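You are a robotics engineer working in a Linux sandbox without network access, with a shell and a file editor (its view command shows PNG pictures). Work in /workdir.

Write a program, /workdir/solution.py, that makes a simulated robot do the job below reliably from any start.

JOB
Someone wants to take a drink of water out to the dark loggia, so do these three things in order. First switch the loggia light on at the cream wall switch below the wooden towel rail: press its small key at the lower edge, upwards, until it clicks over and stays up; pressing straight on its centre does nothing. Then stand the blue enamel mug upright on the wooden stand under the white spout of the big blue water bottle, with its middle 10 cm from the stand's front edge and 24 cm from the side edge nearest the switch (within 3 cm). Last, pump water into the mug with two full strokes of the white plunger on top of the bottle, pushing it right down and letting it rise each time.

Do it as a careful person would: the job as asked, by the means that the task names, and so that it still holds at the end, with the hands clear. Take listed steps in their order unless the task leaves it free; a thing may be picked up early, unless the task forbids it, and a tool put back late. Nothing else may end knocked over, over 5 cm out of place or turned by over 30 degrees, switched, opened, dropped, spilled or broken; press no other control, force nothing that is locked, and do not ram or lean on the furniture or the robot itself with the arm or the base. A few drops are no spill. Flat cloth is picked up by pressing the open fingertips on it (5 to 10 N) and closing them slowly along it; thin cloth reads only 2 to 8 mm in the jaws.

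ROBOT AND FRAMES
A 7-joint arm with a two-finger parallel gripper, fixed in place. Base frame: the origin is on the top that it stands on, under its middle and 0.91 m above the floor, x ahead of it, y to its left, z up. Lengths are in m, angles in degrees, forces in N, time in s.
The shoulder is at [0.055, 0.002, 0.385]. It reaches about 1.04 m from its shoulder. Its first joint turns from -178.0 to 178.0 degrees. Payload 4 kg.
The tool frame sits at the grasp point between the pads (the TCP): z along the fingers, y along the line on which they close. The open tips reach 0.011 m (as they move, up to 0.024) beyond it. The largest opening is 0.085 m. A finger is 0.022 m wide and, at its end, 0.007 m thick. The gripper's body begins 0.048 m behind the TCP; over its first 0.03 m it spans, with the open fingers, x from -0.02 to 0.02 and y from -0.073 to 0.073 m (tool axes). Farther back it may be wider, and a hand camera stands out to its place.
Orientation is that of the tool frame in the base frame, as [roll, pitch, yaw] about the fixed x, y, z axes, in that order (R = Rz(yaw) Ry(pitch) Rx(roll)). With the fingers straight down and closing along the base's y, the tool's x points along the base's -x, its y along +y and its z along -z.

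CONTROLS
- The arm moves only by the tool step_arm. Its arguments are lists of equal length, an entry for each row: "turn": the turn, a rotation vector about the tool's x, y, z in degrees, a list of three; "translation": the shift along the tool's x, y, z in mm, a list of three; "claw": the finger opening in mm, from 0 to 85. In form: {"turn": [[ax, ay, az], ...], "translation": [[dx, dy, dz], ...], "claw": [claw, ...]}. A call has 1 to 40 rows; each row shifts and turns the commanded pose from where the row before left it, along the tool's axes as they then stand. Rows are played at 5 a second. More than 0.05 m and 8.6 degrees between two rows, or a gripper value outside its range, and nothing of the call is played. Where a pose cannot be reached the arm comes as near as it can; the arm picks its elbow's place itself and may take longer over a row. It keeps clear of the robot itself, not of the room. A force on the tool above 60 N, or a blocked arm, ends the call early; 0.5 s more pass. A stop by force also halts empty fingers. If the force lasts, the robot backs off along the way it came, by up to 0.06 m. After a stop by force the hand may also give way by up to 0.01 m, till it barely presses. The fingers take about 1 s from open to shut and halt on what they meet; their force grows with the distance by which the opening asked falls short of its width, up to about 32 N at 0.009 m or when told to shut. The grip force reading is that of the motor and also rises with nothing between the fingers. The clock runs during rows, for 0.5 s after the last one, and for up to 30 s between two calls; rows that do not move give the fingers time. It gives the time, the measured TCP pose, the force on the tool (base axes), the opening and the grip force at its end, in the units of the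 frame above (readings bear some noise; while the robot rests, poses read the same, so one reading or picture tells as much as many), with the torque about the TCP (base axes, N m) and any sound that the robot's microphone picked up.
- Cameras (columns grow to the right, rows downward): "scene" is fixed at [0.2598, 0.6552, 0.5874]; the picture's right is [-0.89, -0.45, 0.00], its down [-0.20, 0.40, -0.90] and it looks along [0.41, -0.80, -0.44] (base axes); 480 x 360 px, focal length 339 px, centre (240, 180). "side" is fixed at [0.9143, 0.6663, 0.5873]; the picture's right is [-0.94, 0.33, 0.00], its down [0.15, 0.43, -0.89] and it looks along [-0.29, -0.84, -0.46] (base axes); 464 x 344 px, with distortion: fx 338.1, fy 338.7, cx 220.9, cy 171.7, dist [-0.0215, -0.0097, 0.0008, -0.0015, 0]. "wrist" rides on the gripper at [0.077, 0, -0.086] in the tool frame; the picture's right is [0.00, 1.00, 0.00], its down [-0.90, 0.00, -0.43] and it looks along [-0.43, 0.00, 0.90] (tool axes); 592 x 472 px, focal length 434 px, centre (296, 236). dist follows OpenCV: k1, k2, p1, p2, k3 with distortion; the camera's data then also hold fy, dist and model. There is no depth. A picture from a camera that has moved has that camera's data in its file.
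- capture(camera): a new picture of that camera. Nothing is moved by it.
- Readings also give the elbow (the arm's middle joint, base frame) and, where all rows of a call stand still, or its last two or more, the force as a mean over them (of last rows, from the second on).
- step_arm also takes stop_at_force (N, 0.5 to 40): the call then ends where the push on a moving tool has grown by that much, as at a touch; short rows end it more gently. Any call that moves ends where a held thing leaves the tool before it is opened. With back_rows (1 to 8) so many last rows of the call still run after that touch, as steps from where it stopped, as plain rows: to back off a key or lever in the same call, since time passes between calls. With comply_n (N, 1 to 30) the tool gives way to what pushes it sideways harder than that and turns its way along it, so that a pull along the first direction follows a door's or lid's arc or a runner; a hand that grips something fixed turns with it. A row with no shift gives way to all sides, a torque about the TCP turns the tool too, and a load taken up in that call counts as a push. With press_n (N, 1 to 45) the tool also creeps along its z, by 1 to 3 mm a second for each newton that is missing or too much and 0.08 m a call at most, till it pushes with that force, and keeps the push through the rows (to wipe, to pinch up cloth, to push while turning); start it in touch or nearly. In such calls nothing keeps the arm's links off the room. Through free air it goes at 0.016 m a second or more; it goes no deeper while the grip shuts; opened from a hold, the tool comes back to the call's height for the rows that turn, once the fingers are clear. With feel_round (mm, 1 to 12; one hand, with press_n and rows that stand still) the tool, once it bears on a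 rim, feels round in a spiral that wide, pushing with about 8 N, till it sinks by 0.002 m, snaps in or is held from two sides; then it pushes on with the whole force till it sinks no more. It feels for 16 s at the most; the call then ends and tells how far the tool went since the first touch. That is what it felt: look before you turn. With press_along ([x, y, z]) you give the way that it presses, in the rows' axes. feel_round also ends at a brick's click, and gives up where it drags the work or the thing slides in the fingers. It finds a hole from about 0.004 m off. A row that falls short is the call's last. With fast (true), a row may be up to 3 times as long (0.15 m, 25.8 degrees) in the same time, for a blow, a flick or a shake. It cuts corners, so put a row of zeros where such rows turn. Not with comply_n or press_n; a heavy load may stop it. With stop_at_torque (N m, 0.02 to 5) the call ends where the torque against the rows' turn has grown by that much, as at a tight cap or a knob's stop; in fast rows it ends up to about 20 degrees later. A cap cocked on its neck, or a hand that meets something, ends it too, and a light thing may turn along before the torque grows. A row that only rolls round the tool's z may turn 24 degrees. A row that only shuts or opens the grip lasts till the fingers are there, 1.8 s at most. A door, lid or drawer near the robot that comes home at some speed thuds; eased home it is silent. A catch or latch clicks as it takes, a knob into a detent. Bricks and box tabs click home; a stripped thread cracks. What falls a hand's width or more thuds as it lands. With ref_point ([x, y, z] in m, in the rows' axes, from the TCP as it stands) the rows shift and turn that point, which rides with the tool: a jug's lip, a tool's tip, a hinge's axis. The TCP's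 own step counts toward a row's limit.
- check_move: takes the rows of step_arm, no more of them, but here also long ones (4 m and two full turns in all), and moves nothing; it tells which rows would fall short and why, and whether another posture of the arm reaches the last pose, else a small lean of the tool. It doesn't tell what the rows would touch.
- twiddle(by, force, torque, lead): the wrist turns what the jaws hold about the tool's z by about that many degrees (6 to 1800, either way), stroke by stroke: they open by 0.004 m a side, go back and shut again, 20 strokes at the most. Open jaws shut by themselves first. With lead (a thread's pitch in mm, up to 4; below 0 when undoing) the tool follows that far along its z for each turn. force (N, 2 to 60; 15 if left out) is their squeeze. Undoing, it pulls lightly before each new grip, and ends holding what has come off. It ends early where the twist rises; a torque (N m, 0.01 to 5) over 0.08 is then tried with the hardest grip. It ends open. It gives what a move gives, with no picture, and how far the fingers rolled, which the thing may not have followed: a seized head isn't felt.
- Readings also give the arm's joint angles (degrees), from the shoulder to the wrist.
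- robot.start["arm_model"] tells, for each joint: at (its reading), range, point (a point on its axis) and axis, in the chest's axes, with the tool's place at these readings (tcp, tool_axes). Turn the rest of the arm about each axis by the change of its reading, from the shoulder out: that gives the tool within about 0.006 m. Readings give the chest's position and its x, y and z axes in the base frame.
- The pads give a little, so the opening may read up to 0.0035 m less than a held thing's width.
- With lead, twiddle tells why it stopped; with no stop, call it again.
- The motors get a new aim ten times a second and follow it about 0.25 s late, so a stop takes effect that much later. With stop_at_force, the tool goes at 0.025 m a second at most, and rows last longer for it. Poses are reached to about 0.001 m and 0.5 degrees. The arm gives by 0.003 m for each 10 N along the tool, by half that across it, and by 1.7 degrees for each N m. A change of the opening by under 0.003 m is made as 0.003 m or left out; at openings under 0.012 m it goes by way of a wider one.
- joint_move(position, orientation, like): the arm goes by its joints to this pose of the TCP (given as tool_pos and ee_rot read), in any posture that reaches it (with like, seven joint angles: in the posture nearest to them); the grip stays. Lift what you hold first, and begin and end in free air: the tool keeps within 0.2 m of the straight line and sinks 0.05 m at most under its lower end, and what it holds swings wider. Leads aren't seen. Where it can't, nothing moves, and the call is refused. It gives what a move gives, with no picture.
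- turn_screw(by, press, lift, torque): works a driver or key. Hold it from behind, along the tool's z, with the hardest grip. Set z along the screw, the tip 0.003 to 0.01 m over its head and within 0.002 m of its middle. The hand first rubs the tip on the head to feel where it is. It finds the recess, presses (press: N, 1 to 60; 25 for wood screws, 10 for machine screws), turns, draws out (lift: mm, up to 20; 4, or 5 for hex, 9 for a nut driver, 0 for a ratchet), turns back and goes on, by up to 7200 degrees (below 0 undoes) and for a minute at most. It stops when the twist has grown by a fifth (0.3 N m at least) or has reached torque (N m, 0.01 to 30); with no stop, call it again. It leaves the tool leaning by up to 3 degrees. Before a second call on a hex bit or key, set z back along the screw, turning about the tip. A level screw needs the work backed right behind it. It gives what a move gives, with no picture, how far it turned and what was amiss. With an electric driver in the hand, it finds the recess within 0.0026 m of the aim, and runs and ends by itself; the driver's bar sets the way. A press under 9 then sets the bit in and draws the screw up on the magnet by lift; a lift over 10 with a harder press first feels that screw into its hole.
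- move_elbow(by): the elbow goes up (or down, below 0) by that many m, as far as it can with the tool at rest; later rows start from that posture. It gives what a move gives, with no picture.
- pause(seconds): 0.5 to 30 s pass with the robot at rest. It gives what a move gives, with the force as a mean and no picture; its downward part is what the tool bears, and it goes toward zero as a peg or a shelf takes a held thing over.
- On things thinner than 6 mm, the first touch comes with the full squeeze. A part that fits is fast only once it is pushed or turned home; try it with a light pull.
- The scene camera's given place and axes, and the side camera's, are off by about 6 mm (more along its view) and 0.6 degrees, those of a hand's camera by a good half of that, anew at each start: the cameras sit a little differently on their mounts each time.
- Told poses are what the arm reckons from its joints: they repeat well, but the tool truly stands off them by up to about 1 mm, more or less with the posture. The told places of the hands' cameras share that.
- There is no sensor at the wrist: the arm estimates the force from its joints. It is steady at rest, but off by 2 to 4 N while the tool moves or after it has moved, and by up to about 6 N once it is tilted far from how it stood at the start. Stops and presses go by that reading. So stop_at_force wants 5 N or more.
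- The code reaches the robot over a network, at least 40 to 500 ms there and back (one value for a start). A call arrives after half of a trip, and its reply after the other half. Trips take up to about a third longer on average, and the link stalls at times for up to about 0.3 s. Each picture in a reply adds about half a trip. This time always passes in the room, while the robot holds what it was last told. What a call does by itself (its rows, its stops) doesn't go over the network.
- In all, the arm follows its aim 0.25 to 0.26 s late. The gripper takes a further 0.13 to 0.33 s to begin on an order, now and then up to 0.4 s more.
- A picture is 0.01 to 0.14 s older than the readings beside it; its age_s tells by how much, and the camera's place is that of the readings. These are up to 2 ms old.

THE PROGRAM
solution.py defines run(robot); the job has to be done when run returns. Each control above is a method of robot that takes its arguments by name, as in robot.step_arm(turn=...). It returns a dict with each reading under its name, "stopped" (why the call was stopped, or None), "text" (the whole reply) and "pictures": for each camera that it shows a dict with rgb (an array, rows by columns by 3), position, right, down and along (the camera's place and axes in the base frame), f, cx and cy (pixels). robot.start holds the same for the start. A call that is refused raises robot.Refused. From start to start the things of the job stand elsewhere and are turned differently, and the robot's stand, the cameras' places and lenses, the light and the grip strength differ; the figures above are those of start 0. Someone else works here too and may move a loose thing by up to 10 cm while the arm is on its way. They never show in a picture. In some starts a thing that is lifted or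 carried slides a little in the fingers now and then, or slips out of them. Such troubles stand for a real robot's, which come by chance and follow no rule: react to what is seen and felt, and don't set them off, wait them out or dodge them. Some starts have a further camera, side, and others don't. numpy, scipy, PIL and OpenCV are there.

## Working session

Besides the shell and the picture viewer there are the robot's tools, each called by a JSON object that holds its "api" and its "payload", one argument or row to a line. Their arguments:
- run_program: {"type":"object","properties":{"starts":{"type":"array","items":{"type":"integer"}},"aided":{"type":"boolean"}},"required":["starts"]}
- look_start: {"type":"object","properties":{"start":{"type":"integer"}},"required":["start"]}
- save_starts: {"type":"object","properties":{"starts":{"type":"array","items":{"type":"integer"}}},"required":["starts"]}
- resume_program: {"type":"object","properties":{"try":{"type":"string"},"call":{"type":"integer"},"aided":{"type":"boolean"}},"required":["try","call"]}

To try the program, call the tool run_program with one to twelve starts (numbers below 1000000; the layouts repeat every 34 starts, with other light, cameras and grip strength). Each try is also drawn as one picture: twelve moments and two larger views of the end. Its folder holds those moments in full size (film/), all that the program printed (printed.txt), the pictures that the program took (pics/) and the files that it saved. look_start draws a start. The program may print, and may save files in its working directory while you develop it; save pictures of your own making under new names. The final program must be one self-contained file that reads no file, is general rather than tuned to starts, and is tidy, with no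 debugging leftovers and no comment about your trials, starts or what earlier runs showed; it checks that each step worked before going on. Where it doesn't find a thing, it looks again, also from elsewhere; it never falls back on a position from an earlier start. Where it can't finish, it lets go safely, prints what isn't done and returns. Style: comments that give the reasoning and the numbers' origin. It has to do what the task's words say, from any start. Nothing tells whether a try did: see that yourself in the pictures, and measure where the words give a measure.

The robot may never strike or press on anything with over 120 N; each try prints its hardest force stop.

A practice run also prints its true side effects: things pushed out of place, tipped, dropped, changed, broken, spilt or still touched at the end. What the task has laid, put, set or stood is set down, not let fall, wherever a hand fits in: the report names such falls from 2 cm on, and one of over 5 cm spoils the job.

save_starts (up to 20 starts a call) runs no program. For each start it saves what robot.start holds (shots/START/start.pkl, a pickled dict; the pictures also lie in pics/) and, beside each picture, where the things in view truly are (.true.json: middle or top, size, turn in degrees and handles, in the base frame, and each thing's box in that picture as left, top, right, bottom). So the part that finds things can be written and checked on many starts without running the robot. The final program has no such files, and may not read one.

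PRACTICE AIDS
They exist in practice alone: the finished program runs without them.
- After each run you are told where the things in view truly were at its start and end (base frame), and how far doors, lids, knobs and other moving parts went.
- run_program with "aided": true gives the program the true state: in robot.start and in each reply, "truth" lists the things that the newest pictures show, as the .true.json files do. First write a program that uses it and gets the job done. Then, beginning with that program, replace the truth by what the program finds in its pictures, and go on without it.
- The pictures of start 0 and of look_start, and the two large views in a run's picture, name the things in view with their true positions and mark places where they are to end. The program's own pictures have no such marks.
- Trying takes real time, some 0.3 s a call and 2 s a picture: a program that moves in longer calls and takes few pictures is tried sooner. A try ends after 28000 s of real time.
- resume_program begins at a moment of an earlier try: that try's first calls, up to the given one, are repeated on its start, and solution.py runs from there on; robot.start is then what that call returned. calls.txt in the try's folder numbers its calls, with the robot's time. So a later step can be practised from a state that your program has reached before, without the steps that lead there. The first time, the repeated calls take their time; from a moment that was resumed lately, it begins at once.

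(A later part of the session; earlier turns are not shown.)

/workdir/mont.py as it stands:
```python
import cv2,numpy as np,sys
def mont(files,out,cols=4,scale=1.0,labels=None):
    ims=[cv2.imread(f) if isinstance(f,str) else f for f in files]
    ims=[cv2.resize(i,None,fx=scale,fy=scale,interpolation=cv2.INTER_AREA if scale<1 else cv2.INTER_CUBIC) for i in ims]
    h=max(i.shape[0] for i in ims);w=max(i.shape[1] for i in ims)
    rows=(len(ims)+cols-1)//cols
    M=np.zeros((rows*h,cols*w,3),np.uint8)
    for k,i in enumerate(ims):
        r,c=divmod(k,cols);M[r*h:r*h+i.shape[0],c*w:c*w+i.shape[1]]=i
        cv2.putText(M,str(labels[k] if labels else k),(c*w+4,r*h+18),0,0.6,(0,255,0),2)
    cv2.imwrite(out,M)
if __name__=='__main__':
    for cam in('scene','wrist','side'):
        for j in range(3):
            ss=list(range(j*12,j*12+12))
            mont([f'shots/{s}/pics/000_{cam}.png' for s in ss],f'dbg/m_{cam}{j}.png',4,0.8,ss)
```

View /workdir/dbg/m_scene0.png

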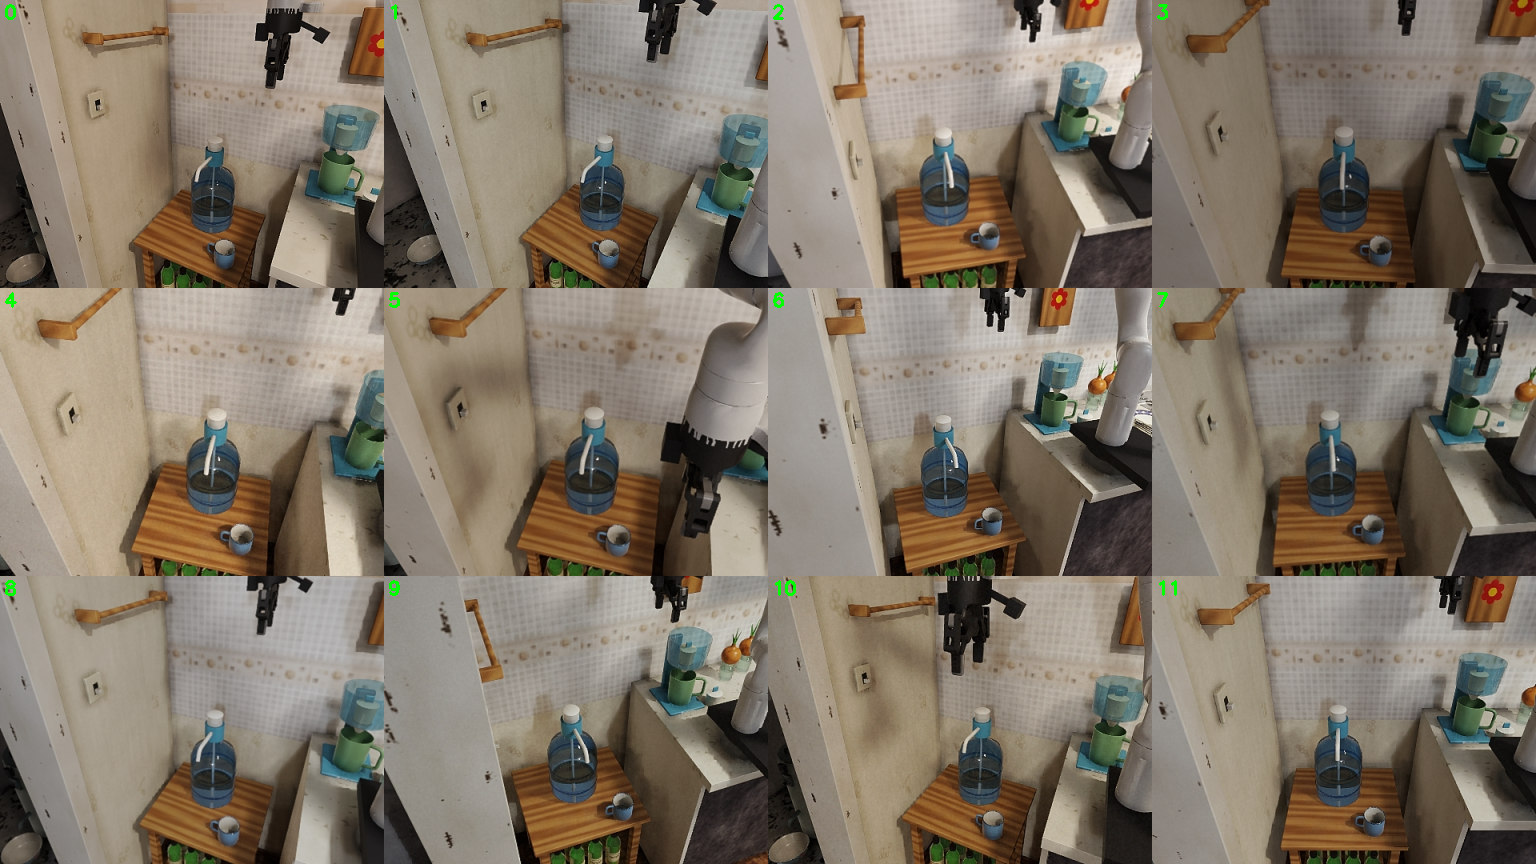

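View /workdir/dbg/m_wrist0.png

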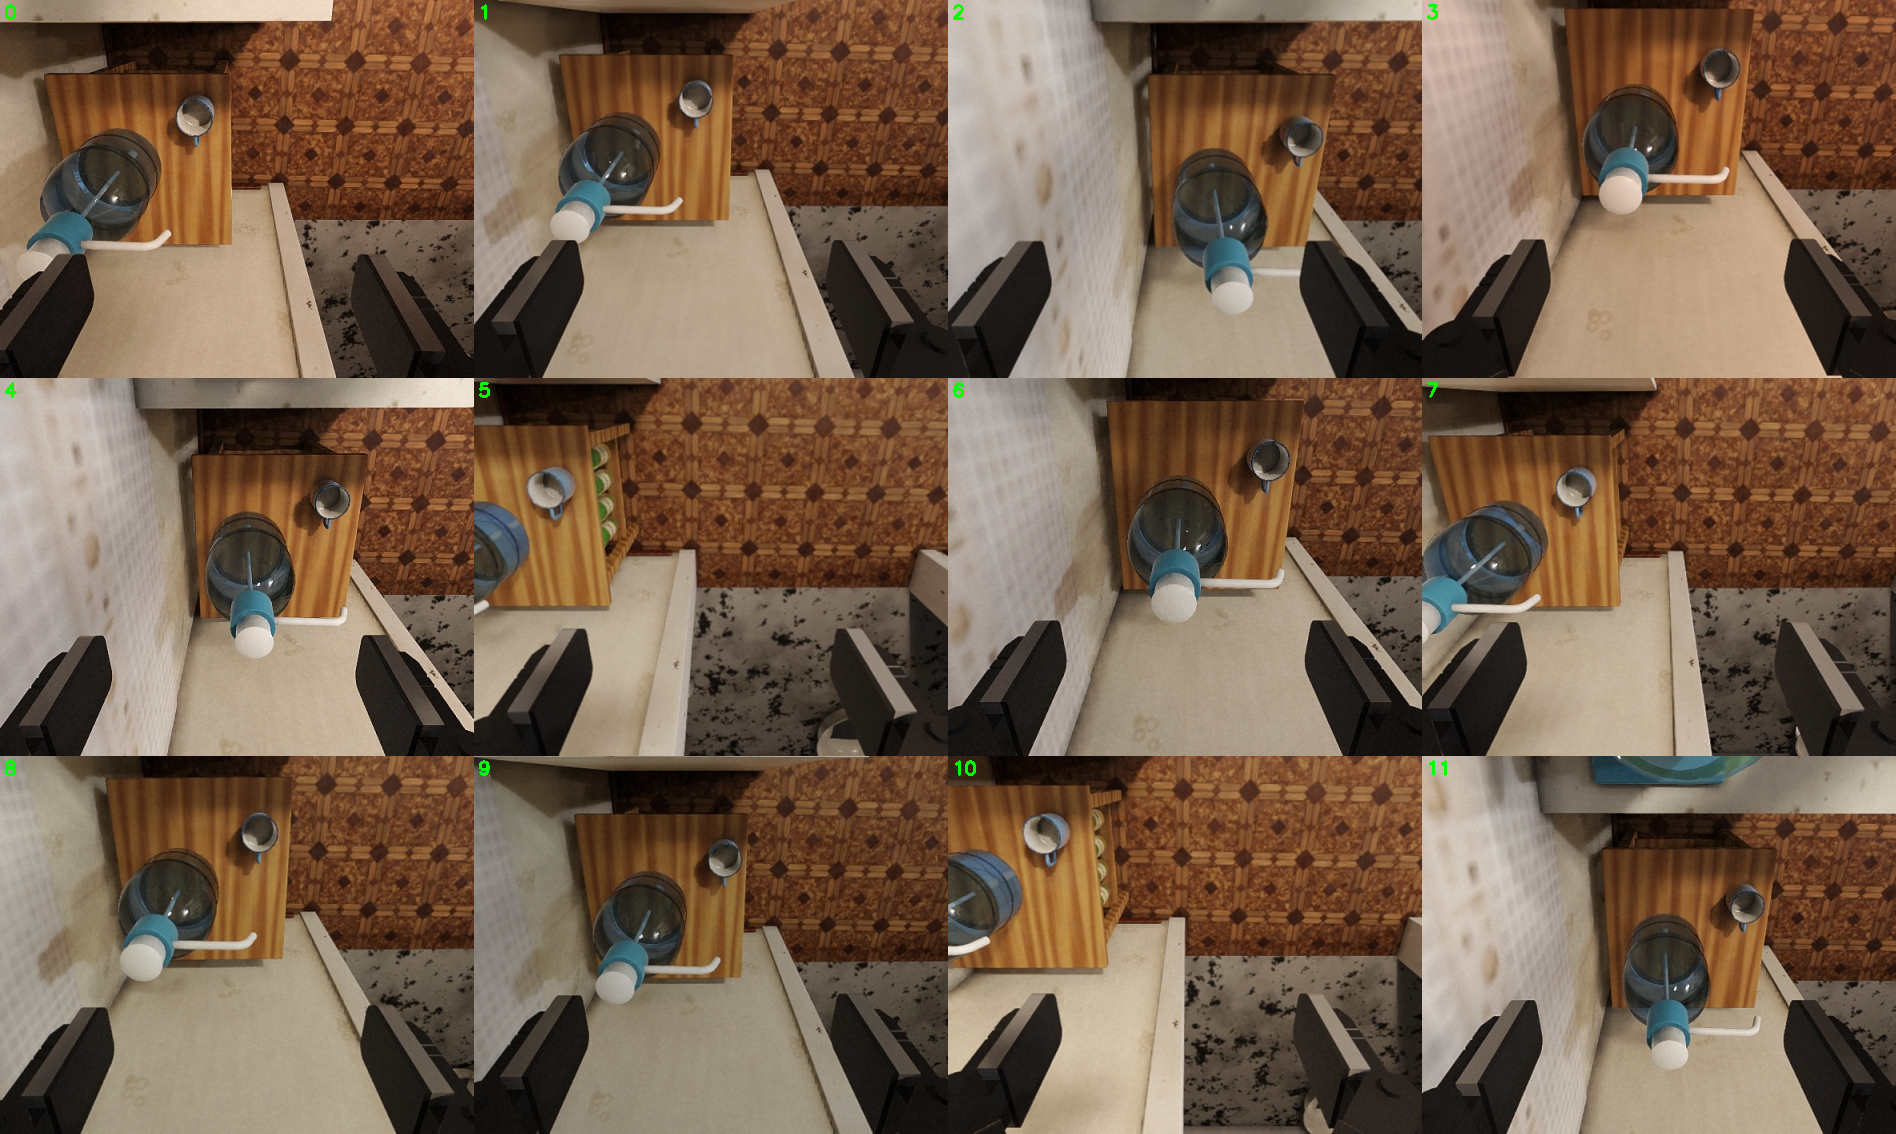

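```bash
cd /workdir; cat > geo.py <<'E'
import pickle,json,glob,cv2,numpy as np
def load(s):
    d=pickle.load(open(f'shots/{s}/start.pkl','rb'))
    T={}
    for f in glob.glob(f'shots/{s}/pics/*.true.json'):
        for t in json.load(open(f))['things']: T[t['name']]=t
    return d,T
def loadpic(f):
    p=json.load(open(f.replace('.png','.json')))
    p={k:(np.array(v) if isinstance(v,list) else v) for k,v in p.items()}
    p['rgb']=cv2.imread(f)[...,::-1].copy()
    return p
def project(p,P):
    d=np.asarray(P,float)-p['position']
    z=d@p['along'];x=d@p['right']/z;y=d@p['down']/z
    if p.get('dist') is not None:
        k1,k2,p1,p2,k3=p['dist'];r2=x*x+y*y;g=1+k1*r2+k2*r2**2+k3*r2**3
        x,y=x*g+2*p1*x*y+p2*(r2+2*x*x),y*g+p1*(r2+2*y*y)+2*p2*x*y
    return np.stack([p['f']*x+p['cx'],p.get('fy',p['f'])*y+p['cy']],-1)
def ray(p,u,v):
    K=np.array([[p['f'],0,p['cx']],[0,p.get('fy',p['f']),p['cy']],[0,0,1]])
    D=np.array(p.get('dist',np.zeros(5)),float)
    x,y=cv2.undistortPoints(np.array([[[u,v]]],float),K,D)[0,0]
    return p['along']+x*p['right']+y*p['down']
def hit(p,u,v,ax,val):
    r=ray(p,u,v);return p['position']+r*(val-p['position'][ax])/r[ax]
def ortho(p,z,x0,x1,y0,y1,res=0.001):
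    X,Y=np.meshgrid(np.arange(x0,x1,res),np.arange(y0,y1,res),indexing='ij')
    uv=project(p,np.stack([X,Y,np.full_like(X,z)],-1)).astype(np.float32)-0.5
    return cv2.remap(p['rgb'],uv[...,0],uv[...,1],cv2.INTER_LINEAR)
E
python3 - <<'E'
from geo import *
from mont import mont
for s in range(40):
    d,T=load(s);w=d['pictures']['wrist']
    print(s,d['joint angles'],d['elbow'],w['rgb'].shape[:2],w['f'],w['cx'],w['cy'],w.get('dist'),np.round(w['position']-d['tool_pos'],3),w['along'], d['pictures']['scene'].get('model'),d['pictures']['side'].get('model')) if s<14 else None
ims=[];ss=[0,1,2,3,4,6,8,9]
for s in ss:
    d,T=load(s);g=T['water pump cup spot']['top']
    o=ortho(d['pictures']['wrist'],-0.325,g[0]-0.3,g[0]+0.32,g[1]-0.36,g[1]+0.2)[...,::-1].copy()
    cv2.drawMarker(o,(360,300),(0,255,0));cv2.line(o,(460,0),(460,620),(0,255,0));cv2.line(o,(0,540),(560,540),(0,255,0))
    ims.append(o)
mont(ims,'dbg/o.png',4,0.75,ss)
E
```

```text
0 [-115.2, -32.4, -71.4, 97.4, -30.6, 93.4, -135.1] [0.1491, 0.2131, 0.7371] (472, 592) 433.5 296.0 236.0 None [-0.077 -0.001  0.087] [ 0.4319 -0.0016 -0.902 ] None radial
1 [-12.3, 0.5, 2.9, 85.7, 0.0, 93.7, -164.8] [0.0619, -0.006, 0.8058] (472, 592) 433.5 296.0 236.0 None [-0.077 -0.001  0.087] [ 0.4318 -0.0015 -0.9019] None radial
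2 [-48.0, 15.1, 3.8, 84.8, -1.0, 80.2, -128.2] [0.1289, -0.085, 0.7912] (472, 592) 433.5 296.0 236.0 None [-0.077 -0.     0.086] [ 4.297e-01 -2.000e-04 -9.029e-01] None radial
3 [5.8, 14.7, 46.3, 79.5, -10.6, 90.2, -140.5] [0.1719, 0.0039, 0.7909] (472, 592) 433.5 296.0 236.0 None [-0.076 -0.     0.087] [ 4.314e-01  5.000e-04 -9.022e-01] None radial
4 [-45.9, 10.7, 3.9, 80.3, -0.7, 89.0, -130.3] [0.1112, -0.0601, 0.7981] (472, 592) 433.5 296.0 236.0 None [-0.077  0.     0.087] [ 0.4291  0.0011 -0.9033] None radial
5 [35.4, 25.8, -6.9, 67.3, 3.0, 87.0, 138.2] [0.2121, 0.101, 0.764] (472, 592) 433.5 296.0 236.0 None [-0.077 -0.     0.087] [ 4.292e-01 -2.000e-04 -9.033e-01] None radial
6 [-33.9, 16.2, 10.2, 81.5, -2.9, 82.5, -135.9] [0.1549, -0.0709, 0.7891] (472, 592) 433.5 296.0 236.0 None [-0.077 -0.001  0.086] [ 4.285e-01  2.000e-04 -9.035e-01] None radial
7 [123.4, -26.3, 73.3, 94.9, 25.3, 92.8, 129.4] [0.168, -0.1459, 0.765] (472, 592) 433.5 296.0 236.0 None [-0.077  0.     0.087] [ 0.4317 -0.0043 -0.902 ] None radial
8 [9.9, 15.2, 44.4, 77.3, -10.6, 91.7, -146.8] [0.174, 0.0131, 0.79] (472, 592) 433.5 296.0 236.0 None [-0.077 -0.     0.086] [ 0.4313  0.0017 -0.9022] None radial
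9 [-17.0, 0.7, 6.0, 85.5, -0.1, 93.9, -157.1] [0.0642, -0.0071, 0.8058] (472, 592) 433.5 296.0 236.0 None [-0.077 -0.     0.086] [ 4.302e-01 -1.000e-04 -9.028e-01] None radial
10 [9.5, 16.9, -27.4, 78.9, 7.7, 85.9, 143.7] [0.179, 0.0139, 0.788] (472, 592) 433.5 296.0 236.0 None [-0.077  0.     0.087] [ 0.4315  0.0015 -0.9022] None radial
11 [-52.1, 9.8, 4.3, 84.2, -0.7, 86.0, -123.7] [0.1, -0.0599, 0.7992] (472, 592) 433.5 296.0 236.0 None [-0.077  0.     0.086] [ 0.4317 -0.0017 -0.902 ] None radial
12 [-16.4, 15.4, -41.8, 84.1, 10.5, 84.3, 154.5] [0.1619, -0.037, 0.792] (472, 592) 433.5 296.0 236.0 None [-0.076  0.001  0.086] [ 0.4322 -0.0048 -0.9017] None radial
13 [21.0, 21.0, -18.0, 67.8, 6.3, 92.1, 142.4] [0.2009, 0.048, 0.7779] (472, 592) 433.5 296.0 236.0 None [-0.077 -0.     0.086] [ 4.303e-01  3.000e-04 -9.026e-01] None radial
```

View /workdir/dbg/o.png

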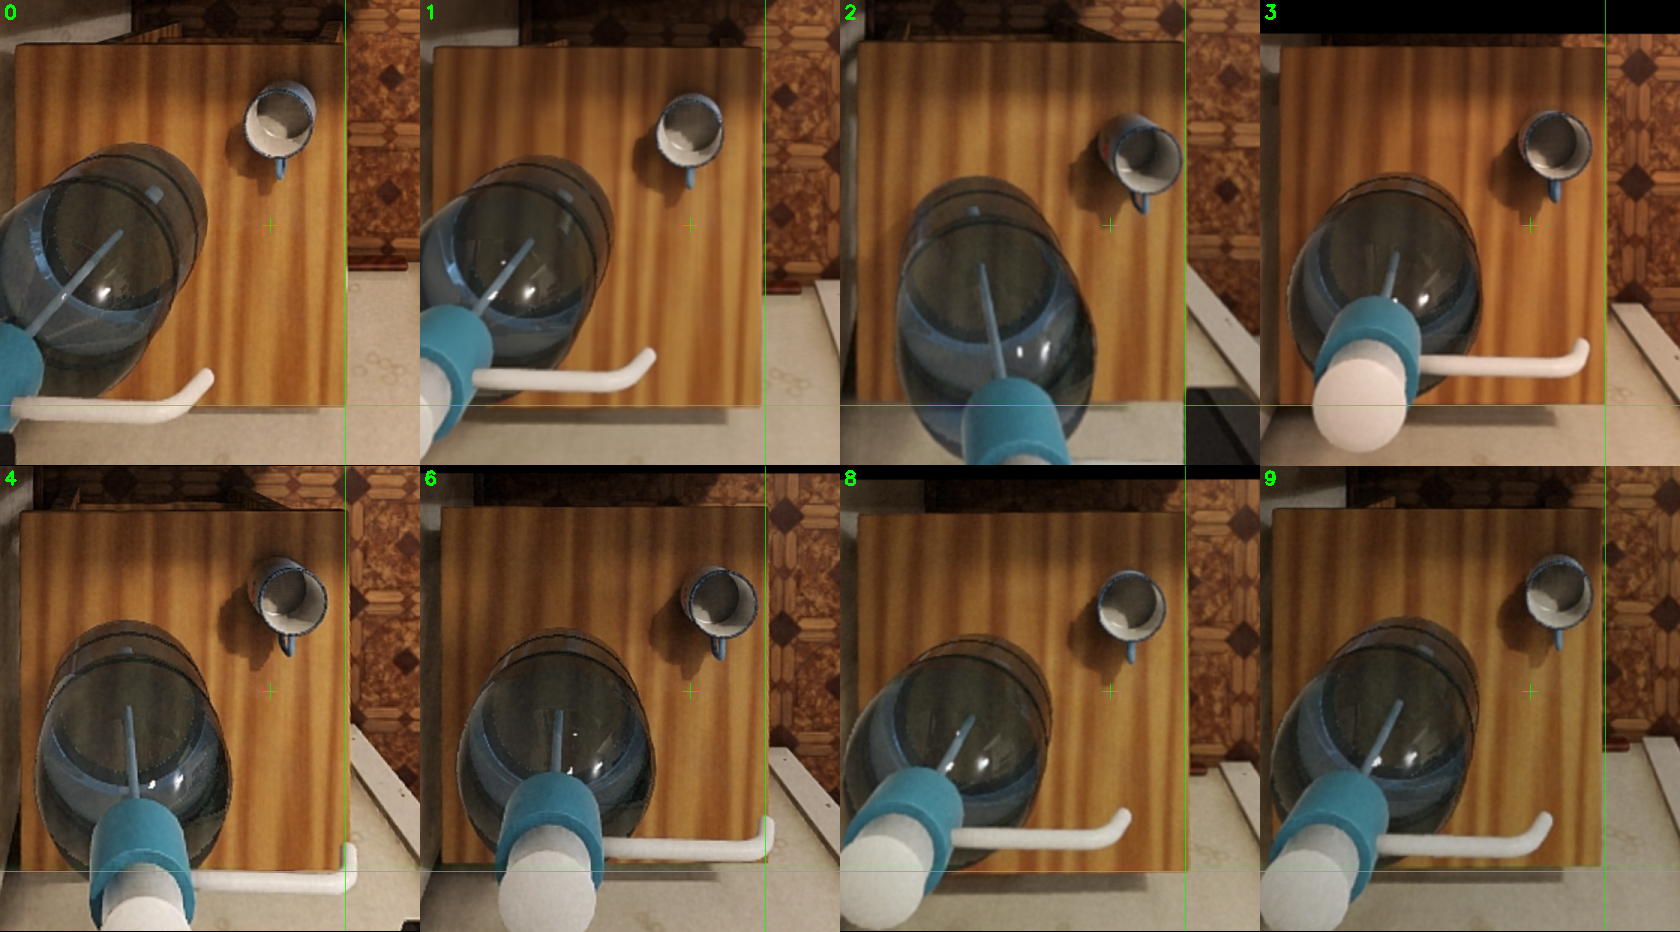

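```bash
cd /workdir; cat > kin.py <<'E'
import numpy as np,pickle
from scipy.spatial.transform import Rotation as Rot
from scipy.optimize import least_squares
M=pickle.load(open('/workdir/shots/0/start.pkl','rb'))['arm_model']
CH=np.array([0,0,0.3849])
def fk(q):
    R=np.eye(3);t=np.zeros(3);pts=[]
    for i in range(7):
        p=np.array(M['point'][i]);a=np.array(M['axis'][i]);a/=np.linalg.norm(a)
        pts.append(R@p+t+CH)
        Ri=Rot.from_rotvec(a*np.radians(q[i]-M['at'][i])).as_matrix()
        t=t+R@(p-Ri@p);R=R@Ri
    return R@np.array(M['tcp'])+t+CH,R@np.array(M['tool_axes']).T,np.array(pts)
def ik(p,R,q0):
    lo,hi=np.array(M['range']).T
    def f(q):
        a,b,_=fk(q);return np.r_[(a-p)*1000,Rot.from_matrix(b@R.T).as_rotvec()*300,0.02*q[2],0.001*(q-q0)]
    r=least_squares(f,np.clip(q0,lo+1,hi-1),bounds=(lo,hi));return r.x,np.linalg.norm(r.fun[:6])
def frame(z,x):
    z=np.array(z,float);z/=np.linalg.norm(z);x=np.array(x,float);x-=z*(x@z);x/=np.linalg.norm(x);return np.c_[x,np.cross(z,x),z]
if __name__=='__main__':
    np.set_printoptions(precision=3,suppress=True)
    q0=np.array([0,20,0,90,0,60,0.])
    s,c=np.sin(np.radians(30)),np.cos(np.radians(30))
    for n,p,R in [('home',[.45,-.05,.42],frame([0,0,-1],[1,0,0])),
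      ('look45',[.55,0,.4],frame([1,0,-1],[1,0,0])),
      ('lookh',[.6,0,.36],frame([1,0,0],[0,0,1])),
      ('lookh',[.7,0,.3],frame([1,0,0],[0,0,1])),
      ('sw',[.82,0,.27],frame([1,0,0],[0,0,1])),
      ('sw',[.92,0.05,.27],frame([1,0,0],[0,0,1])),
      ('over',[.5,0.0,.2],frame([0,0,-1],[0,1,0])),
      ('mug',[.39,-.1,-.26],frame([0,-s,-c],[0,1,0])),
      ('mug',[.33,-.1,-.26],frame([0,-s,-c],[0,1,0])),
      ('goal',[.63,-.12,-.26],frame([0,-s,-c],[0,1,0])),
      ('far',[.75,-.12,-.26],frame([0,-s,-c],[0,1,0])),
      ('pump',[.68,-.3,.1],frame([0,0,-1],[0,1,0])),
      ('pump',[.55,-.3,.1],frame([0,0,-1],[0,1,0])),
      ]:
        q,e=ik(np.array(p),R,q0);print(n,p,q.round(0),round(e,2),fk(q)[2][[3,5]].ravel())
E
python3 kin.py
python3 - <<'E'
from geo import *
# spout tip, by rays through hand-picked pixels of start 0
d,T=load(0);P=d['pictures']
def tri(L):
    A=np.zeros((3,3));b=np.zeros(3)
    for p,u,v in L:
        r=ray(p,u,v);r/=np.linalg.norm(r);N=np.eye(3)-np.outer(r,r);A+=N;b+=N@p['position']
    return np.linalg.solve(A,b)
print(tri([(P['wrist'],210,292),(P['scene'],246,225),(P['side'],219,220)]))
E
```

```text
home [0.45, -0.05, 0.42] [-7. 12.  0. 91. -0. 78.  8.] 0.0 [ 0.145 -0.017  0.797  0.45  -0.05   0.73 ]
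look45 [0.55, 0, 0.4] [ -0.   2.  -0. 124.  -1.   9.   1.] 0.0 [ 0.078 -0.005  0.805  0.331 -0.     0.619]
lookh [0.6, 0, 0.36] [-46.  95. -82. 145.   9. -99.  90.] 3.11 [ 0.343 -0.31   0.355  0.294  0.     0.359]
lookh [0.7, 0, 0.3] [ -0.  57.   0. 127.   0. -94.   0.] 0.0 [ 0.413 -0.007  0.614  0.39  -0.     0.3  ]
sw [0.82, 0, 0.27] [ -0.  63.   0. 103.   0. -76.  -0.] 0.0 [ 0.435 -0.006  0.575  0.51  -0.     0.27 ]
sw [0.92, 0.05, 0.27] [  5.  68.   0.  81.  -6. -59.   3.] 0.0 [0.45  0.029 0.54  0.61  0.05  0.27 ]
over [0.5, 0.0, 0.2] [ -0.  32.  -0. 105.   0.  43.  90.] 0.0 [ 0.286 -0.006  0.74   0.5   -0.     0.51 ]
mug [0.39, -0.1, -0.26] [  9. 100.  -0.  95. 106.  31. -29.] 0.0 [0.47  0.061 0.312 0.39  0.055 0.008]
mug [0.33, -0.1, -0.26] [ 11. 103.  -0. 103. 120.  35. -48.] 0.0 [0.464 0.073 0.292 0.33  0.055 0.008]
goal [0.63, -0.12, -0.26] [  3. 105.   0.  43.  46.  44.  49.] 0.0 [0.466 0.019 0.276 0.63  0.035 0.008]
far [0.75, -0.12, -0.26] [  5. 119. 117.   2. -85.  63.  73.] 37.81 [0.426 0.016 0.177 0.701 0.026 0.025]
pump [0.68, -0.3, 0.1] [-26.  70.  -0.  41.   0.  68. 116.] 0.0 [ 0.414 -0.178  0.525  0.68  -0.3    0.41 ]
pump [0.55, -0.3, 0.1] [-32.  55.  -0.  78.   0.  47. 121.] 0.0 [ 0.351 -0.186  0.625  0.55  -0.3    0.41 ]
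[ 0.64272353 -0.13134094 -0.00285981]
```

```bash
cd /workdir; cat > lib_x.py <<'E'
import numpy as np, cv2
from scipy.spatial.transform import Rotation as Rot
np.set_printoptions(precision=4,suppress=True,linewidth=200)
def frame(z,x):
    z=np.array(z,float);z/=np.linalg.norm(z);x=np.array(x,float);x-=z*(x@z);x/=np.linalg.norm(x);return np.c_[x,np.cross(z,x),z]
class Arm:
    def __init__(s,robot):
        s.r=robot;s.last=robot.start;s.claw=min(85,robot.start['gripper_width']*1000);s.sync()
    def sync(s):
        s.p=s.pos;s.R=s.rot
    @property
    def pos(s): return np.array(s.last['tool_pos'])
    @property
    def rot(s): return Rot.from_euler('xyz',s.last['ee_rot'],degrees=True).as_matrix()
    def log(s,tag):
        l=s.last
        extra=[t for t in l['text'].split('\n') if t.split(':')[0] not in ('time_s','tool_pos','ee_rot','contact_force','ft_torque','gripper_width','gripper_force','joint angles','elbow','chest position','chest axes')]
        print(tag,l['time_s'],l['tool_pos'],'err',((s.pos-s.p)*1000).round(1),l['ee_rot'],'F',l['contact_force'],'w',l['gripper_width'],l['gripper_force'],np.round(l['joint angles']).astype(int),l['stopped'],[e[:200] for e in extra if 'picture' not in e])
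    def go(s,p,R=None,claw=None,step=0.04,hold=0,tag='go',**kw):
        p=np.array(p,float);R=s.R if R is None else R
        if claw is not None:s.claw=claw
        rv=Rot.from_matrix(s.R.T@R).as_rotvec()
        n=int(max(1,np.ceil(np.linalg.norm(p-s.p)/step),np.ceil(np.degrees(np.linalg.norm(rv))/8)))
        T=[];U=[];Rc=s.R
        for i in range(n):
            T.append((Rc.T@(p-s.p)/n*1000).tolist());U.append(np.degrees(rv/n).tolist());Rc=Rc@Rot.from_rotvec(rv/n).as_matrix()
        T+=[[0,0,0]]*hold;U+=[[0,0,0]]*hold
        s.last=s.r.step_arm(turn=U,translation=T,claw=[s.claw]*len(T),**kw)
        s.p,s.R=p,R
        s.log(tag)
        if s.last['stopped']: s.sync()
        return s.last
    def jm(s,p,R,like):
        s.last=s.r.joint_move(position=list(map(float,p)),orientation=Rot.from_matrix(R).as_euler('xyz',degrees=True).tolist(),like=like)
        s.p,s.R=np.array(p,float),R
        s.log('jm')
E
cat lib_x.py > solution.py; cat >> solution.py <<'E'
def run(robot):
    A=Arm(robot);T={t['name']:t for t in robot.start['truth']}
    sw=np.array(T['loggia light switch']['handles'][0]);mug=np.array(T['blue enamel mug']['centre']);pl=np.array(T['water pump plunger']['handles'][0])
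    r=A.go([.42,np.clip(A.p[1],-.15,.15),.45]);print(r['text'],list(r),list(r['pictures']))
    A.jm([.55,0,.4],frame([1,0,-1],[1,0,0]),[0,2,0,124,0,9,0])
    robot.capture(camera='wrist')
    H=frame([1,0,0],[0,0,1])
    A.go([.69,0.02,.32],H,hold=2)
    robot.capture(camera='wrist')
    A.go(sw+[-.08,0,-.01],H,hold=2)
    robot.capture(camera='wrist')
    A.go(sw+[-.08,0.06,-.06],H,hold=2)
    robot.capture(camera='wrist')
    A.go(sw+[-.06,0,-.07],H,hold=2)
    robot.capture(camera='wrist')
    A.go(sw+[-.05,0,-.02],H,claw=0,hold=6)
    robot.capture(camera='wrist');robot.capture(camera='scene');robot.capture(camera='side')
    A.go([.69,0.02,.32],H,claw=85)
    D=frame([0,0,-1],[0,1,0])
    A.go([.58,0,.25],frame([0,0,-1],[1,0,0]))
    A.go([.58,-.05,.25],D,hold=2)
    robot.capture(camera='wrist')
    a=np.radians(25);L=frame([0,-np.sin(a),-np.cos(a)],[0,1,0])
    A.go([.52,0.08,.12],L,hold=2)
    robot.capture(camera='wrist')
    g=mug+[-.04,0,.025]
    A.go(g-L[:,2]*.12,L,hold=2)
    robot.capture(camera='wrist');robot.capture(camera='scene');robot.capture(camera='side')
E
```

```text
(no output)
```

{"api": "run_program", "payload": {
  "starts": [0],
  "aided": true
}}

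```text
start 0: the program ran to its end; ended at 33 s after 25 calls; force stops 0; side effects: none; picture: runs/003_start0/film.png
truly, at the start (base frame, m): loggia light switch middle [0.946, 0.0, 0.288], slid to -0.0 (shut 0.0, open 0.014); blue enamel mug middle [0.513, -0.1, -0.285], turned 0.0 degrees; water pump cup spot top [0.65, -0.123, -0.325], turned 0.0 degrees; water pump plunger middle [0.636, -0.3, 0.073], slid to -0.0 (shut 0.0, open 0.03); used filter cartridge middle [0.18, -0.3, 0.237], turned -180.0 degrees
truly, at the end (base frame, m): loggia light switch middle [0.946, 0.0, 0.288], slid to -0.0 (shut 0.0, open 0.014); blue enamel mug middle [0.513, -0.1, -0.285], turned 0.0 degrees; water pump cup spot top [0.65, -0.123, -0.325], turned 0.0 degrees; water pump plunger middle [0.636, -0.3, 0.073], slid to -0.0 (shut 0.0, open 0.03); pump water bottle middle [0.636, -0.258, -0.13], turned -180.0 degrees; green jug middle [0.161, -0.289, 0.075], turned 150.0 degrees
truly, parts that move: loggia light switch slides from 0 (shut) to 14 (open) mm: -0 at the start, -0 to -0 on the way, -0 at the end; water pump plunger slides from 0 (shut) to 30 (open) mm: -0 at the start, -0 to -0 on the way, -0 at the end
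n', 'chest axes', 'truth', 'pictures'] []
jm 8.7 [0.5498, 0.0005, 0.4002] err [-0.2  0.5  0.2] [179.9, -44.9, 0.0] F [1.2, -2.0, -0.6] w 0.0853 0.0 [ -9   3 -10 124   5   9  -5] None []
go 11.8 [0.6902, 0.0195, 0.3202] err [ 0.2 -0.5  0.2] [152.4, -90.0, 27.7] F [2.9, -3.1, 3.1] w 0.0853 0.0 [ 12  54  11 130  -5 -92  -9] None ['mean force: [3.01, -3.06, 3.08]', "joints allow a turn about the tool's z of: [300.0, -300.0]"]
go 14.0 [0.8631, -0.0004, 0.2783] err [ 0.1 -0.4  0.3] [154.7, -89.9, 25.3] F [3.3, -2.6, 2.6] w 0.0853 0.1 [  7  64  12  95  -2 -68 -10] None ['mean force: [3.66, -2.59, 2.39]', "joints allow a turn about the tool's z of: [300.0, -300.0]"]
go 15.5 [0.863, 0.0596, 0.2276] err [ 0.  -0.4 -0.4] [151.1, -89.9, 28.9] F [3.0, -3.2, 3.8] w 0.0853 0.1 [ 13  71  10  91 -10 -70  -6] None ['mean force: [3.22, -3.06, 3.72]', "joints allow a turn about the tool's z of: [280.0, -290.0]"]
go 16.9 [0.8828, -0.0001, 0.2179] err [-0.2 -0.1 -0.1] [151.5, -89.9, 28.5] F [2.8, -2.2, 2.8] w 0.0853 0.1 [  7  73  12  87  -4 -69 -10] None ['mean force: [3.1, -2.12, 2.56]', "joints allow a turn about the tool's z of: [280.0, -290.0]"]
go 19.2 [0.8931, -0.0, 0.2681] err [ 0.1 -0.   0.1] [-1.2, -90.0, -178.7] F [3.5, -2.5, 2.0] w 0.0 25.4 [  7  67  12  88  -2 -64 -10] None ['mean force: [3.58, -2.52, 2.02]', "joints allow a turn about the tool's z of: [300.0, -300.0]"]
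go 21.2 [0.6899, 0.0196, 0.3201] err [-0.1 -0.4  0.1] [-148.2, -89.7, -32.0] F [4.4, -4.1, 2.2] w 0.078 0.1 [ 12  54  11 130  -5 -92 -10] None ["joints allow a turn about the tool's z of: [300.0, -300.0]"]
go 24.5 [0.5801, -0.0011, 0.2508] err [ 0.1 -1.1  0.8] [-179.9, -0.2, -0.1] F [0.5, 0.0, 0.0] w 0.0853 0.1 [ -6  37 -10  84   7  59  -5] None ["joints allow a turn about the tool's z of: [220.0, -220.0]"]
go 27.9 [0.5807, -0.051, 0.2501] err [ 0.7 -1.   0.1] [179.9, 0.0, 90.2] F [1.3, 1.6, -1.1] w 0.0853 0.0 [-25  42 -34  83  24  62  77] None ['mean force: [1.38, 1.54, -0.99]', "joints allow a turn about the tool's z of: [310.0, -120.0]"]
go 29.9 [0.5205, 0.0796, 0.1205] err [ 0.5 -0.4  0.5] [180.0, 25.0, 90.1] F [1.3, 1.5, 0.9] w 0.0853 0.0 [ 15  51 -16  94  43  57  34] None ['mean force: [1.12, 1.54, 1.01]', "joints allow a turn about the tool's z of: [290.0, -160.0]"]
go 32.6 [0.4736, -0.05, -0.1516] err [ 0.6 -0.7 -0.4] [180.0, 25.0, 90.1] F [-0.2, 0.5, 0.5] w 0.0853 0.1 [16 82  7 97 67 18  8] None ['mean force: [-0.14, 0.6, 0.22]', "joints allow a turn about the tool's z of: [300.0, -170.0]"]
```

```bash
cd /workdir; ls runs/003_start0 runs/003_start0/pics; head -c 2500 runs/003_start0/printed.txt; head -12 runs/003_start0/calls.txt | cut -c1-200; python3 -c "
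from mont import mont;import glob
f=sorted(glob.glob('runs/003_start0/pics/*wrist.png'));print(f)
f=[x for x in f if '000_' not in x]
mont(f,'dbg/a.png',3,1.0,[x.split('/')[-1] for x in f])"
```

```text
runs/003_start0:
calls.txt
film
film.png
pics
printed.txt
solution.py

runs/003_start0/pics:
000_scene.json
000_scene.png
000_side.json
000_side.png
000_wrist.json
000_wrist.png
004_wrist.json
004_wrist.png
006_wrist.json
006_wrist.png
009_wrist.json
009_wrist.png
011_wrist.json
011_wrist.png
013_wrist.json
013_wrist.png
016_wrist.json
016_wrist.png
017_scene.json
017_scene.png
018_side.json
018_side.png
023_wrist.json
023_wrist.png
026_wrist.json
026_wrist.png
028_wrist.json
028_wrist.png
029_scene.json
029_scene.png
030_side.json
030_side.png
go 1.0 [0.4199, -0.0043, 0.4496] err [-0.1  0.3 -0.4] [-179.9, -0.1, 180.0] F [-3.1, 0.4, -1.0] w 0.0853 0.1 [-124  -34  -79   90  -34   96 -137] None ["joints allow a turn about the tool's z of: [60.0, -350.0]"]
time_s: 1.0
tool_pos: [0.4199, -0.0043, 0.4496]
ee_rot: [-179.9, -0.1, 180.0]
contact_force: [-3.1, 0.4, -1.0]
ft_torque: [-0.1, -0.45, -0.26]
gripper_width: 0.0853
gripper_force: 0.1
joint angles: [-124.5, -34.3, -79.4, 89.7, -33.7, 96.2, -136.9]
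elbow: [0.1881, 0.2058, 0.729]
joints allow a turn about the tool's z of: [60.0, -350.0]
chest position: [-0.0001, -0.0001, 0.3849]
chest axes: [[1.0, 0.0, 0.0], [0.0, 1.0, 0.0], [0.0, 0.0, 1.0]] ['stopped', 'text', 'time_s', 'tool_pos', 'ee_rot', 'contact_force', 'ft_torque', 'gripper_width', 'gripper_force', 'joint angles', 'elbow', "joints allow a turn about the tool's z of", 'chest position', 'chest axes', 'truth', 'pictures'] []
jm 8.7 [0.5498, 0.0005, 0.4002] err [-0.2  0.5  0.2] [179.9, -44.9, 0.0] F [1.2, -2.0, -0.6] w 0.0853 0.0 [ -9   3 -10 124   5   9  -5] None []
go 11.8 [0.6902, 0.0195, 0.3202] err [ 0.2 -0.5  0.2] [152.4, -90.0, 27.7] F [2.9, -3.1, 3.1] w 0.0853 0.0 [ 12  54  11 130  -5 -92  -9] None ['mean force: [3.01, -3.06, 3.08]', "joints allow a turn about the tool's z of: [300.0, -300.0]"]
go 14.0 [0.8631, -0.0004, 0.2783] err [ 0.1 -0.4  0.3] [154.7, -89.9, 25.3] F [3.3, -2.6, 2.6] w 0.0853 0.1 [  7  64  12  95  -2 -68 -10] None ['mean force: [3.66, -2.59, 2.39]', "joints allow a turn about the tool's z of: [300.0, -300.0]"]
go 15.5 [0.863, 0.0596, 0.2276] err [ 0.  -0.4 -0.4] [151.1, -89.9, 28.9] F [3.0, -3.2, 3.8] w 0.0853 0.1 [ 13  71  10  91 -10 -70  -6] None ['mean force: [3.22, -3.06, 3.72]', "joints allow a turn about the tool's z of: [280.0, -290.0]"]
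go 16.9 [0.8828, -0.0001, 0.2179] err [-0.2 -0.1 -0.1] [151.5, -89.9, 28.5] F [2.8, -2.2, 2.8] w 0.0853 0.1 [  7  73  12  87  -4 -69 -10] None ['mean force: [3.1, -2.12, 2.56]', "joints allow a turn about the tool's z of: [280.0, -290.0]"]
go 19.2 [0.8931, -0.0, 0.2681] err [ 0.1 -0.   0.1] [-1.2, -90.0, -178.7] F [3.5, -2.5, 2.0] w 0.0 25.4 [  7  67  12  88  -2 -64 -10] None ['mean force: [3.58, -2.52, 2.02]', "joints allow a turn about the tool's z of: [300.0, -300.0]"]
go 21.2 [0.6899, 0.0196, 0.3201] err [-0.1 -0.4  0.1] [-148.2, -89.7, -32.0] F [4.4, -4.1, 2.2] w 0.078 0.1 [ 12  54  11 130  -5 -92 -10] None ["joints allow a turn about the tool's z of: [300.0, -300.0]"]
go 24.5 [0.5801, -0.0011, 0.2508] err [ 0.1 -1.1  0.8]1 1.0 s step_arm
2 8.7 s joint_move
3 8.8 s capture
4 11.8 s step_arm
5 11.9 s capture
6 14.0 s step_arm
7 14.1 s capture
8 15.5 s step_arm
9 15.5 s capture
10 16.9 s step_arm
11 17.0 s capture
12 19.2 s step_arm
['runs/003_start0/pics/000_wrist.png', 'runs/003_start0/pics/004_wrist.png', 'runs/003_start0/pics/006_wrist.png', 'runs/003_start0/pics/009_wrist.png', 'runs/003_start0/pics/011_wrist.png', 'runs/003_start0/pics/013_wrist.png', 'runs/003_start0/pics/016_wrist.png', 'runs/003_start0/pics/023_wrist.png', 'runs/003_start0/pics/026_wrist.png', 'runs/003_start0/pics/028_wrist.png']
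```

View /workdir/dbg/a.png

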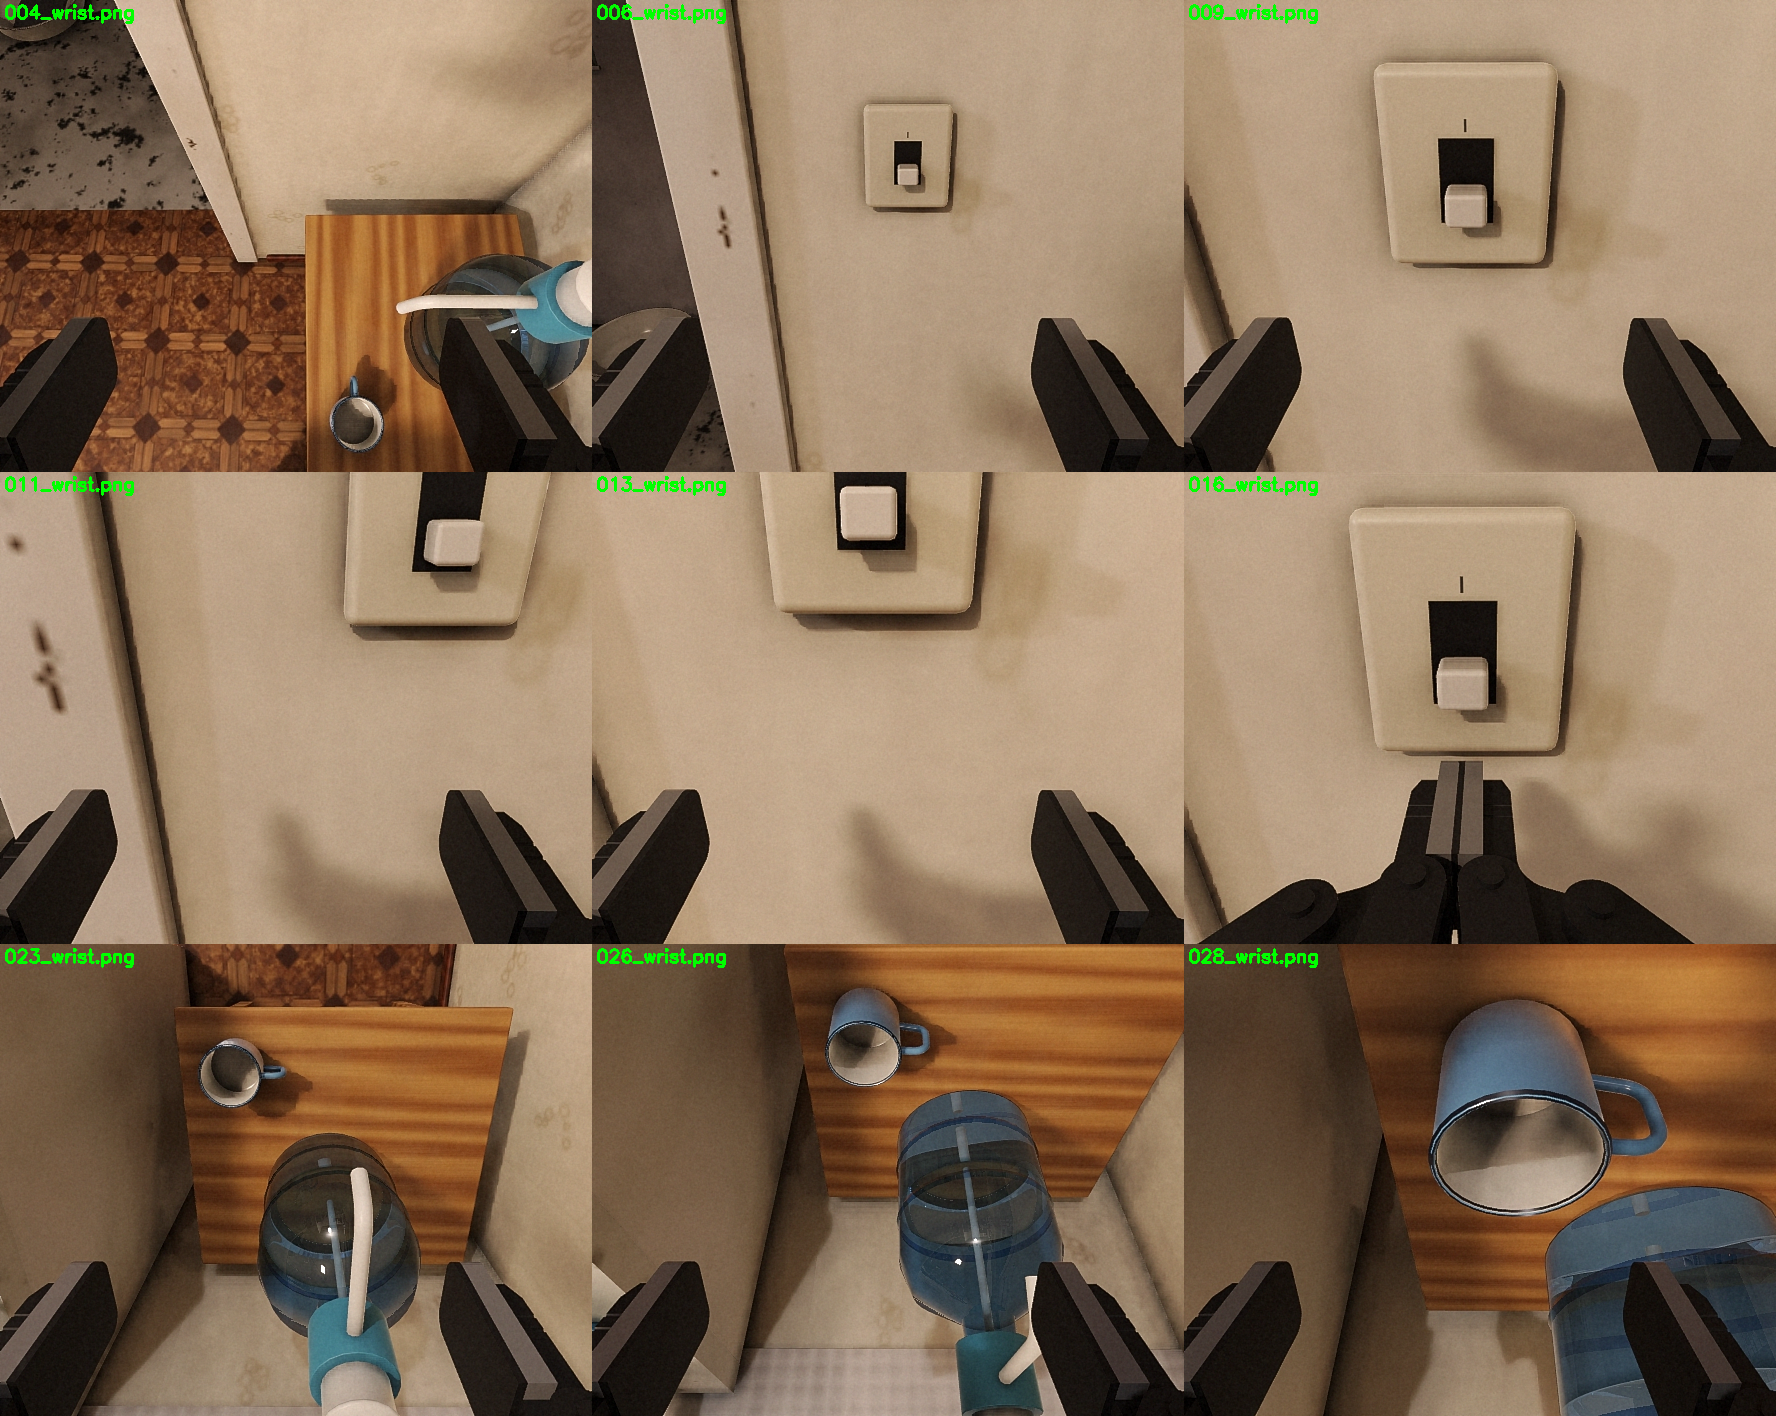

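```bash
cd /workdir; cat >> geo.py <<'E'
def tri(L):
    A=np.zeros((3,3));b=np.zeros(3)
    for p,u,v in L:
        r=ray(p,u,v);r/=np.linalg.norm(r);N=np.eye(3)-np.outer(r,r);A+=N;b+=N@p['position']
    return np.linalg.solve(A,b)
np.set_printoptions(precision=4,suppress=True,linewidth=200)
E
python3 - <<'E'
from geo import *
P={k:loadpic(f'runs/003_start0/pics/{k:03d}_wrist.png') for k in (0,4,6,9,11,13,16,23,26,28)}
print('slot TL',tri([(P[9],254.5,139),(P[16],244.5,129.5),(P[6],302.7,141.7)]))
print('slot TR',tri([(P[9],310.5,139),(P[16],313.5,129.5),(P[6],330,141.7)]))
print('slot BL',tri([(P[11],412,99.5),(P[13],245,77.5),(P[9],257.5,223),(P[16],250,232)]))
print('slot BR',tri([(P[13],313.5,78),(P[9],309,223),(P[16],312,232)]))
print('key front',tri([(P[11],459,71),(P[13],276.5,41),(P[9],281.5,211),(P[16],278,219)]))
print('plate', [hit(P[16],u,v,0,0.954) for u,v in((166,42),(392,42),(192,276),(374,276))])
print('spout tip',tri([(P[0],210,292),(P[4],401,308),(P[23],359,230),(P[26],440,335)]))
for k,(u0,u1,v) in {28:(245,429,208),26:(233,310,108),23:(199,264,129)}.items():
    a,b=hit(P[k],u0,v,2,-0.246),hit(P[k],u1,v,2,-0.246);print(a,b,(a+b)/2,np.linalg.norm(a-b))
from mont import mont
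mont([P[28]['rgb'][30:300,220:500,::-1].copy(),P[16]['rgb'][60:330,150:430,::-1].copy(),cv2.imread('runs/003_start0/pics/029_scene.png')[90:360,130:410],cv2.imread('runs/003_start0/pics/030_side.png')[70:340,100:380]],'dbg/a.png',2,2.2)
E
```

```text
slot TL [0.9309 0.0138 0.3203]
slot TR [ 0.9192 -0.0056  0.323 ]
slot BL [0.9453 0.0155 0.2814]
slot BR [ 0.9462 -0.0064  0.2809]
key front [0.9309 0.0048 0.2926]
plate [array([0.954 , 0.0395, 0.3421]), array([ 0.954 , -0.0306,  0.3422]), array([0.954 , 0.0399, 0.2582]), array([ 0.954 , -0.0316,  0.2582])]
spout tip [ 0.6331 -0.1252  0.0118]
[ 0.4495 -0.0944 -0.246 ] [ 0.5365 -0.0943 -0.246 ] [ 0.493  -0.0944 -0.246 ] 0.08708936004543945
[ 0.4509 -0.0941 -0.246 ] [ 0.5358 -0.0941 -0.246 ] [ 0.4933 -0.0941 -0.246 ] 0.08484351054548948
[ 0.4522 -0.0948 -0.246 ] [ 0.5388 -0.0947 -0.246 ] [ 0.4955 -0.0948 -0.246 ] 0.08658006248080329
```

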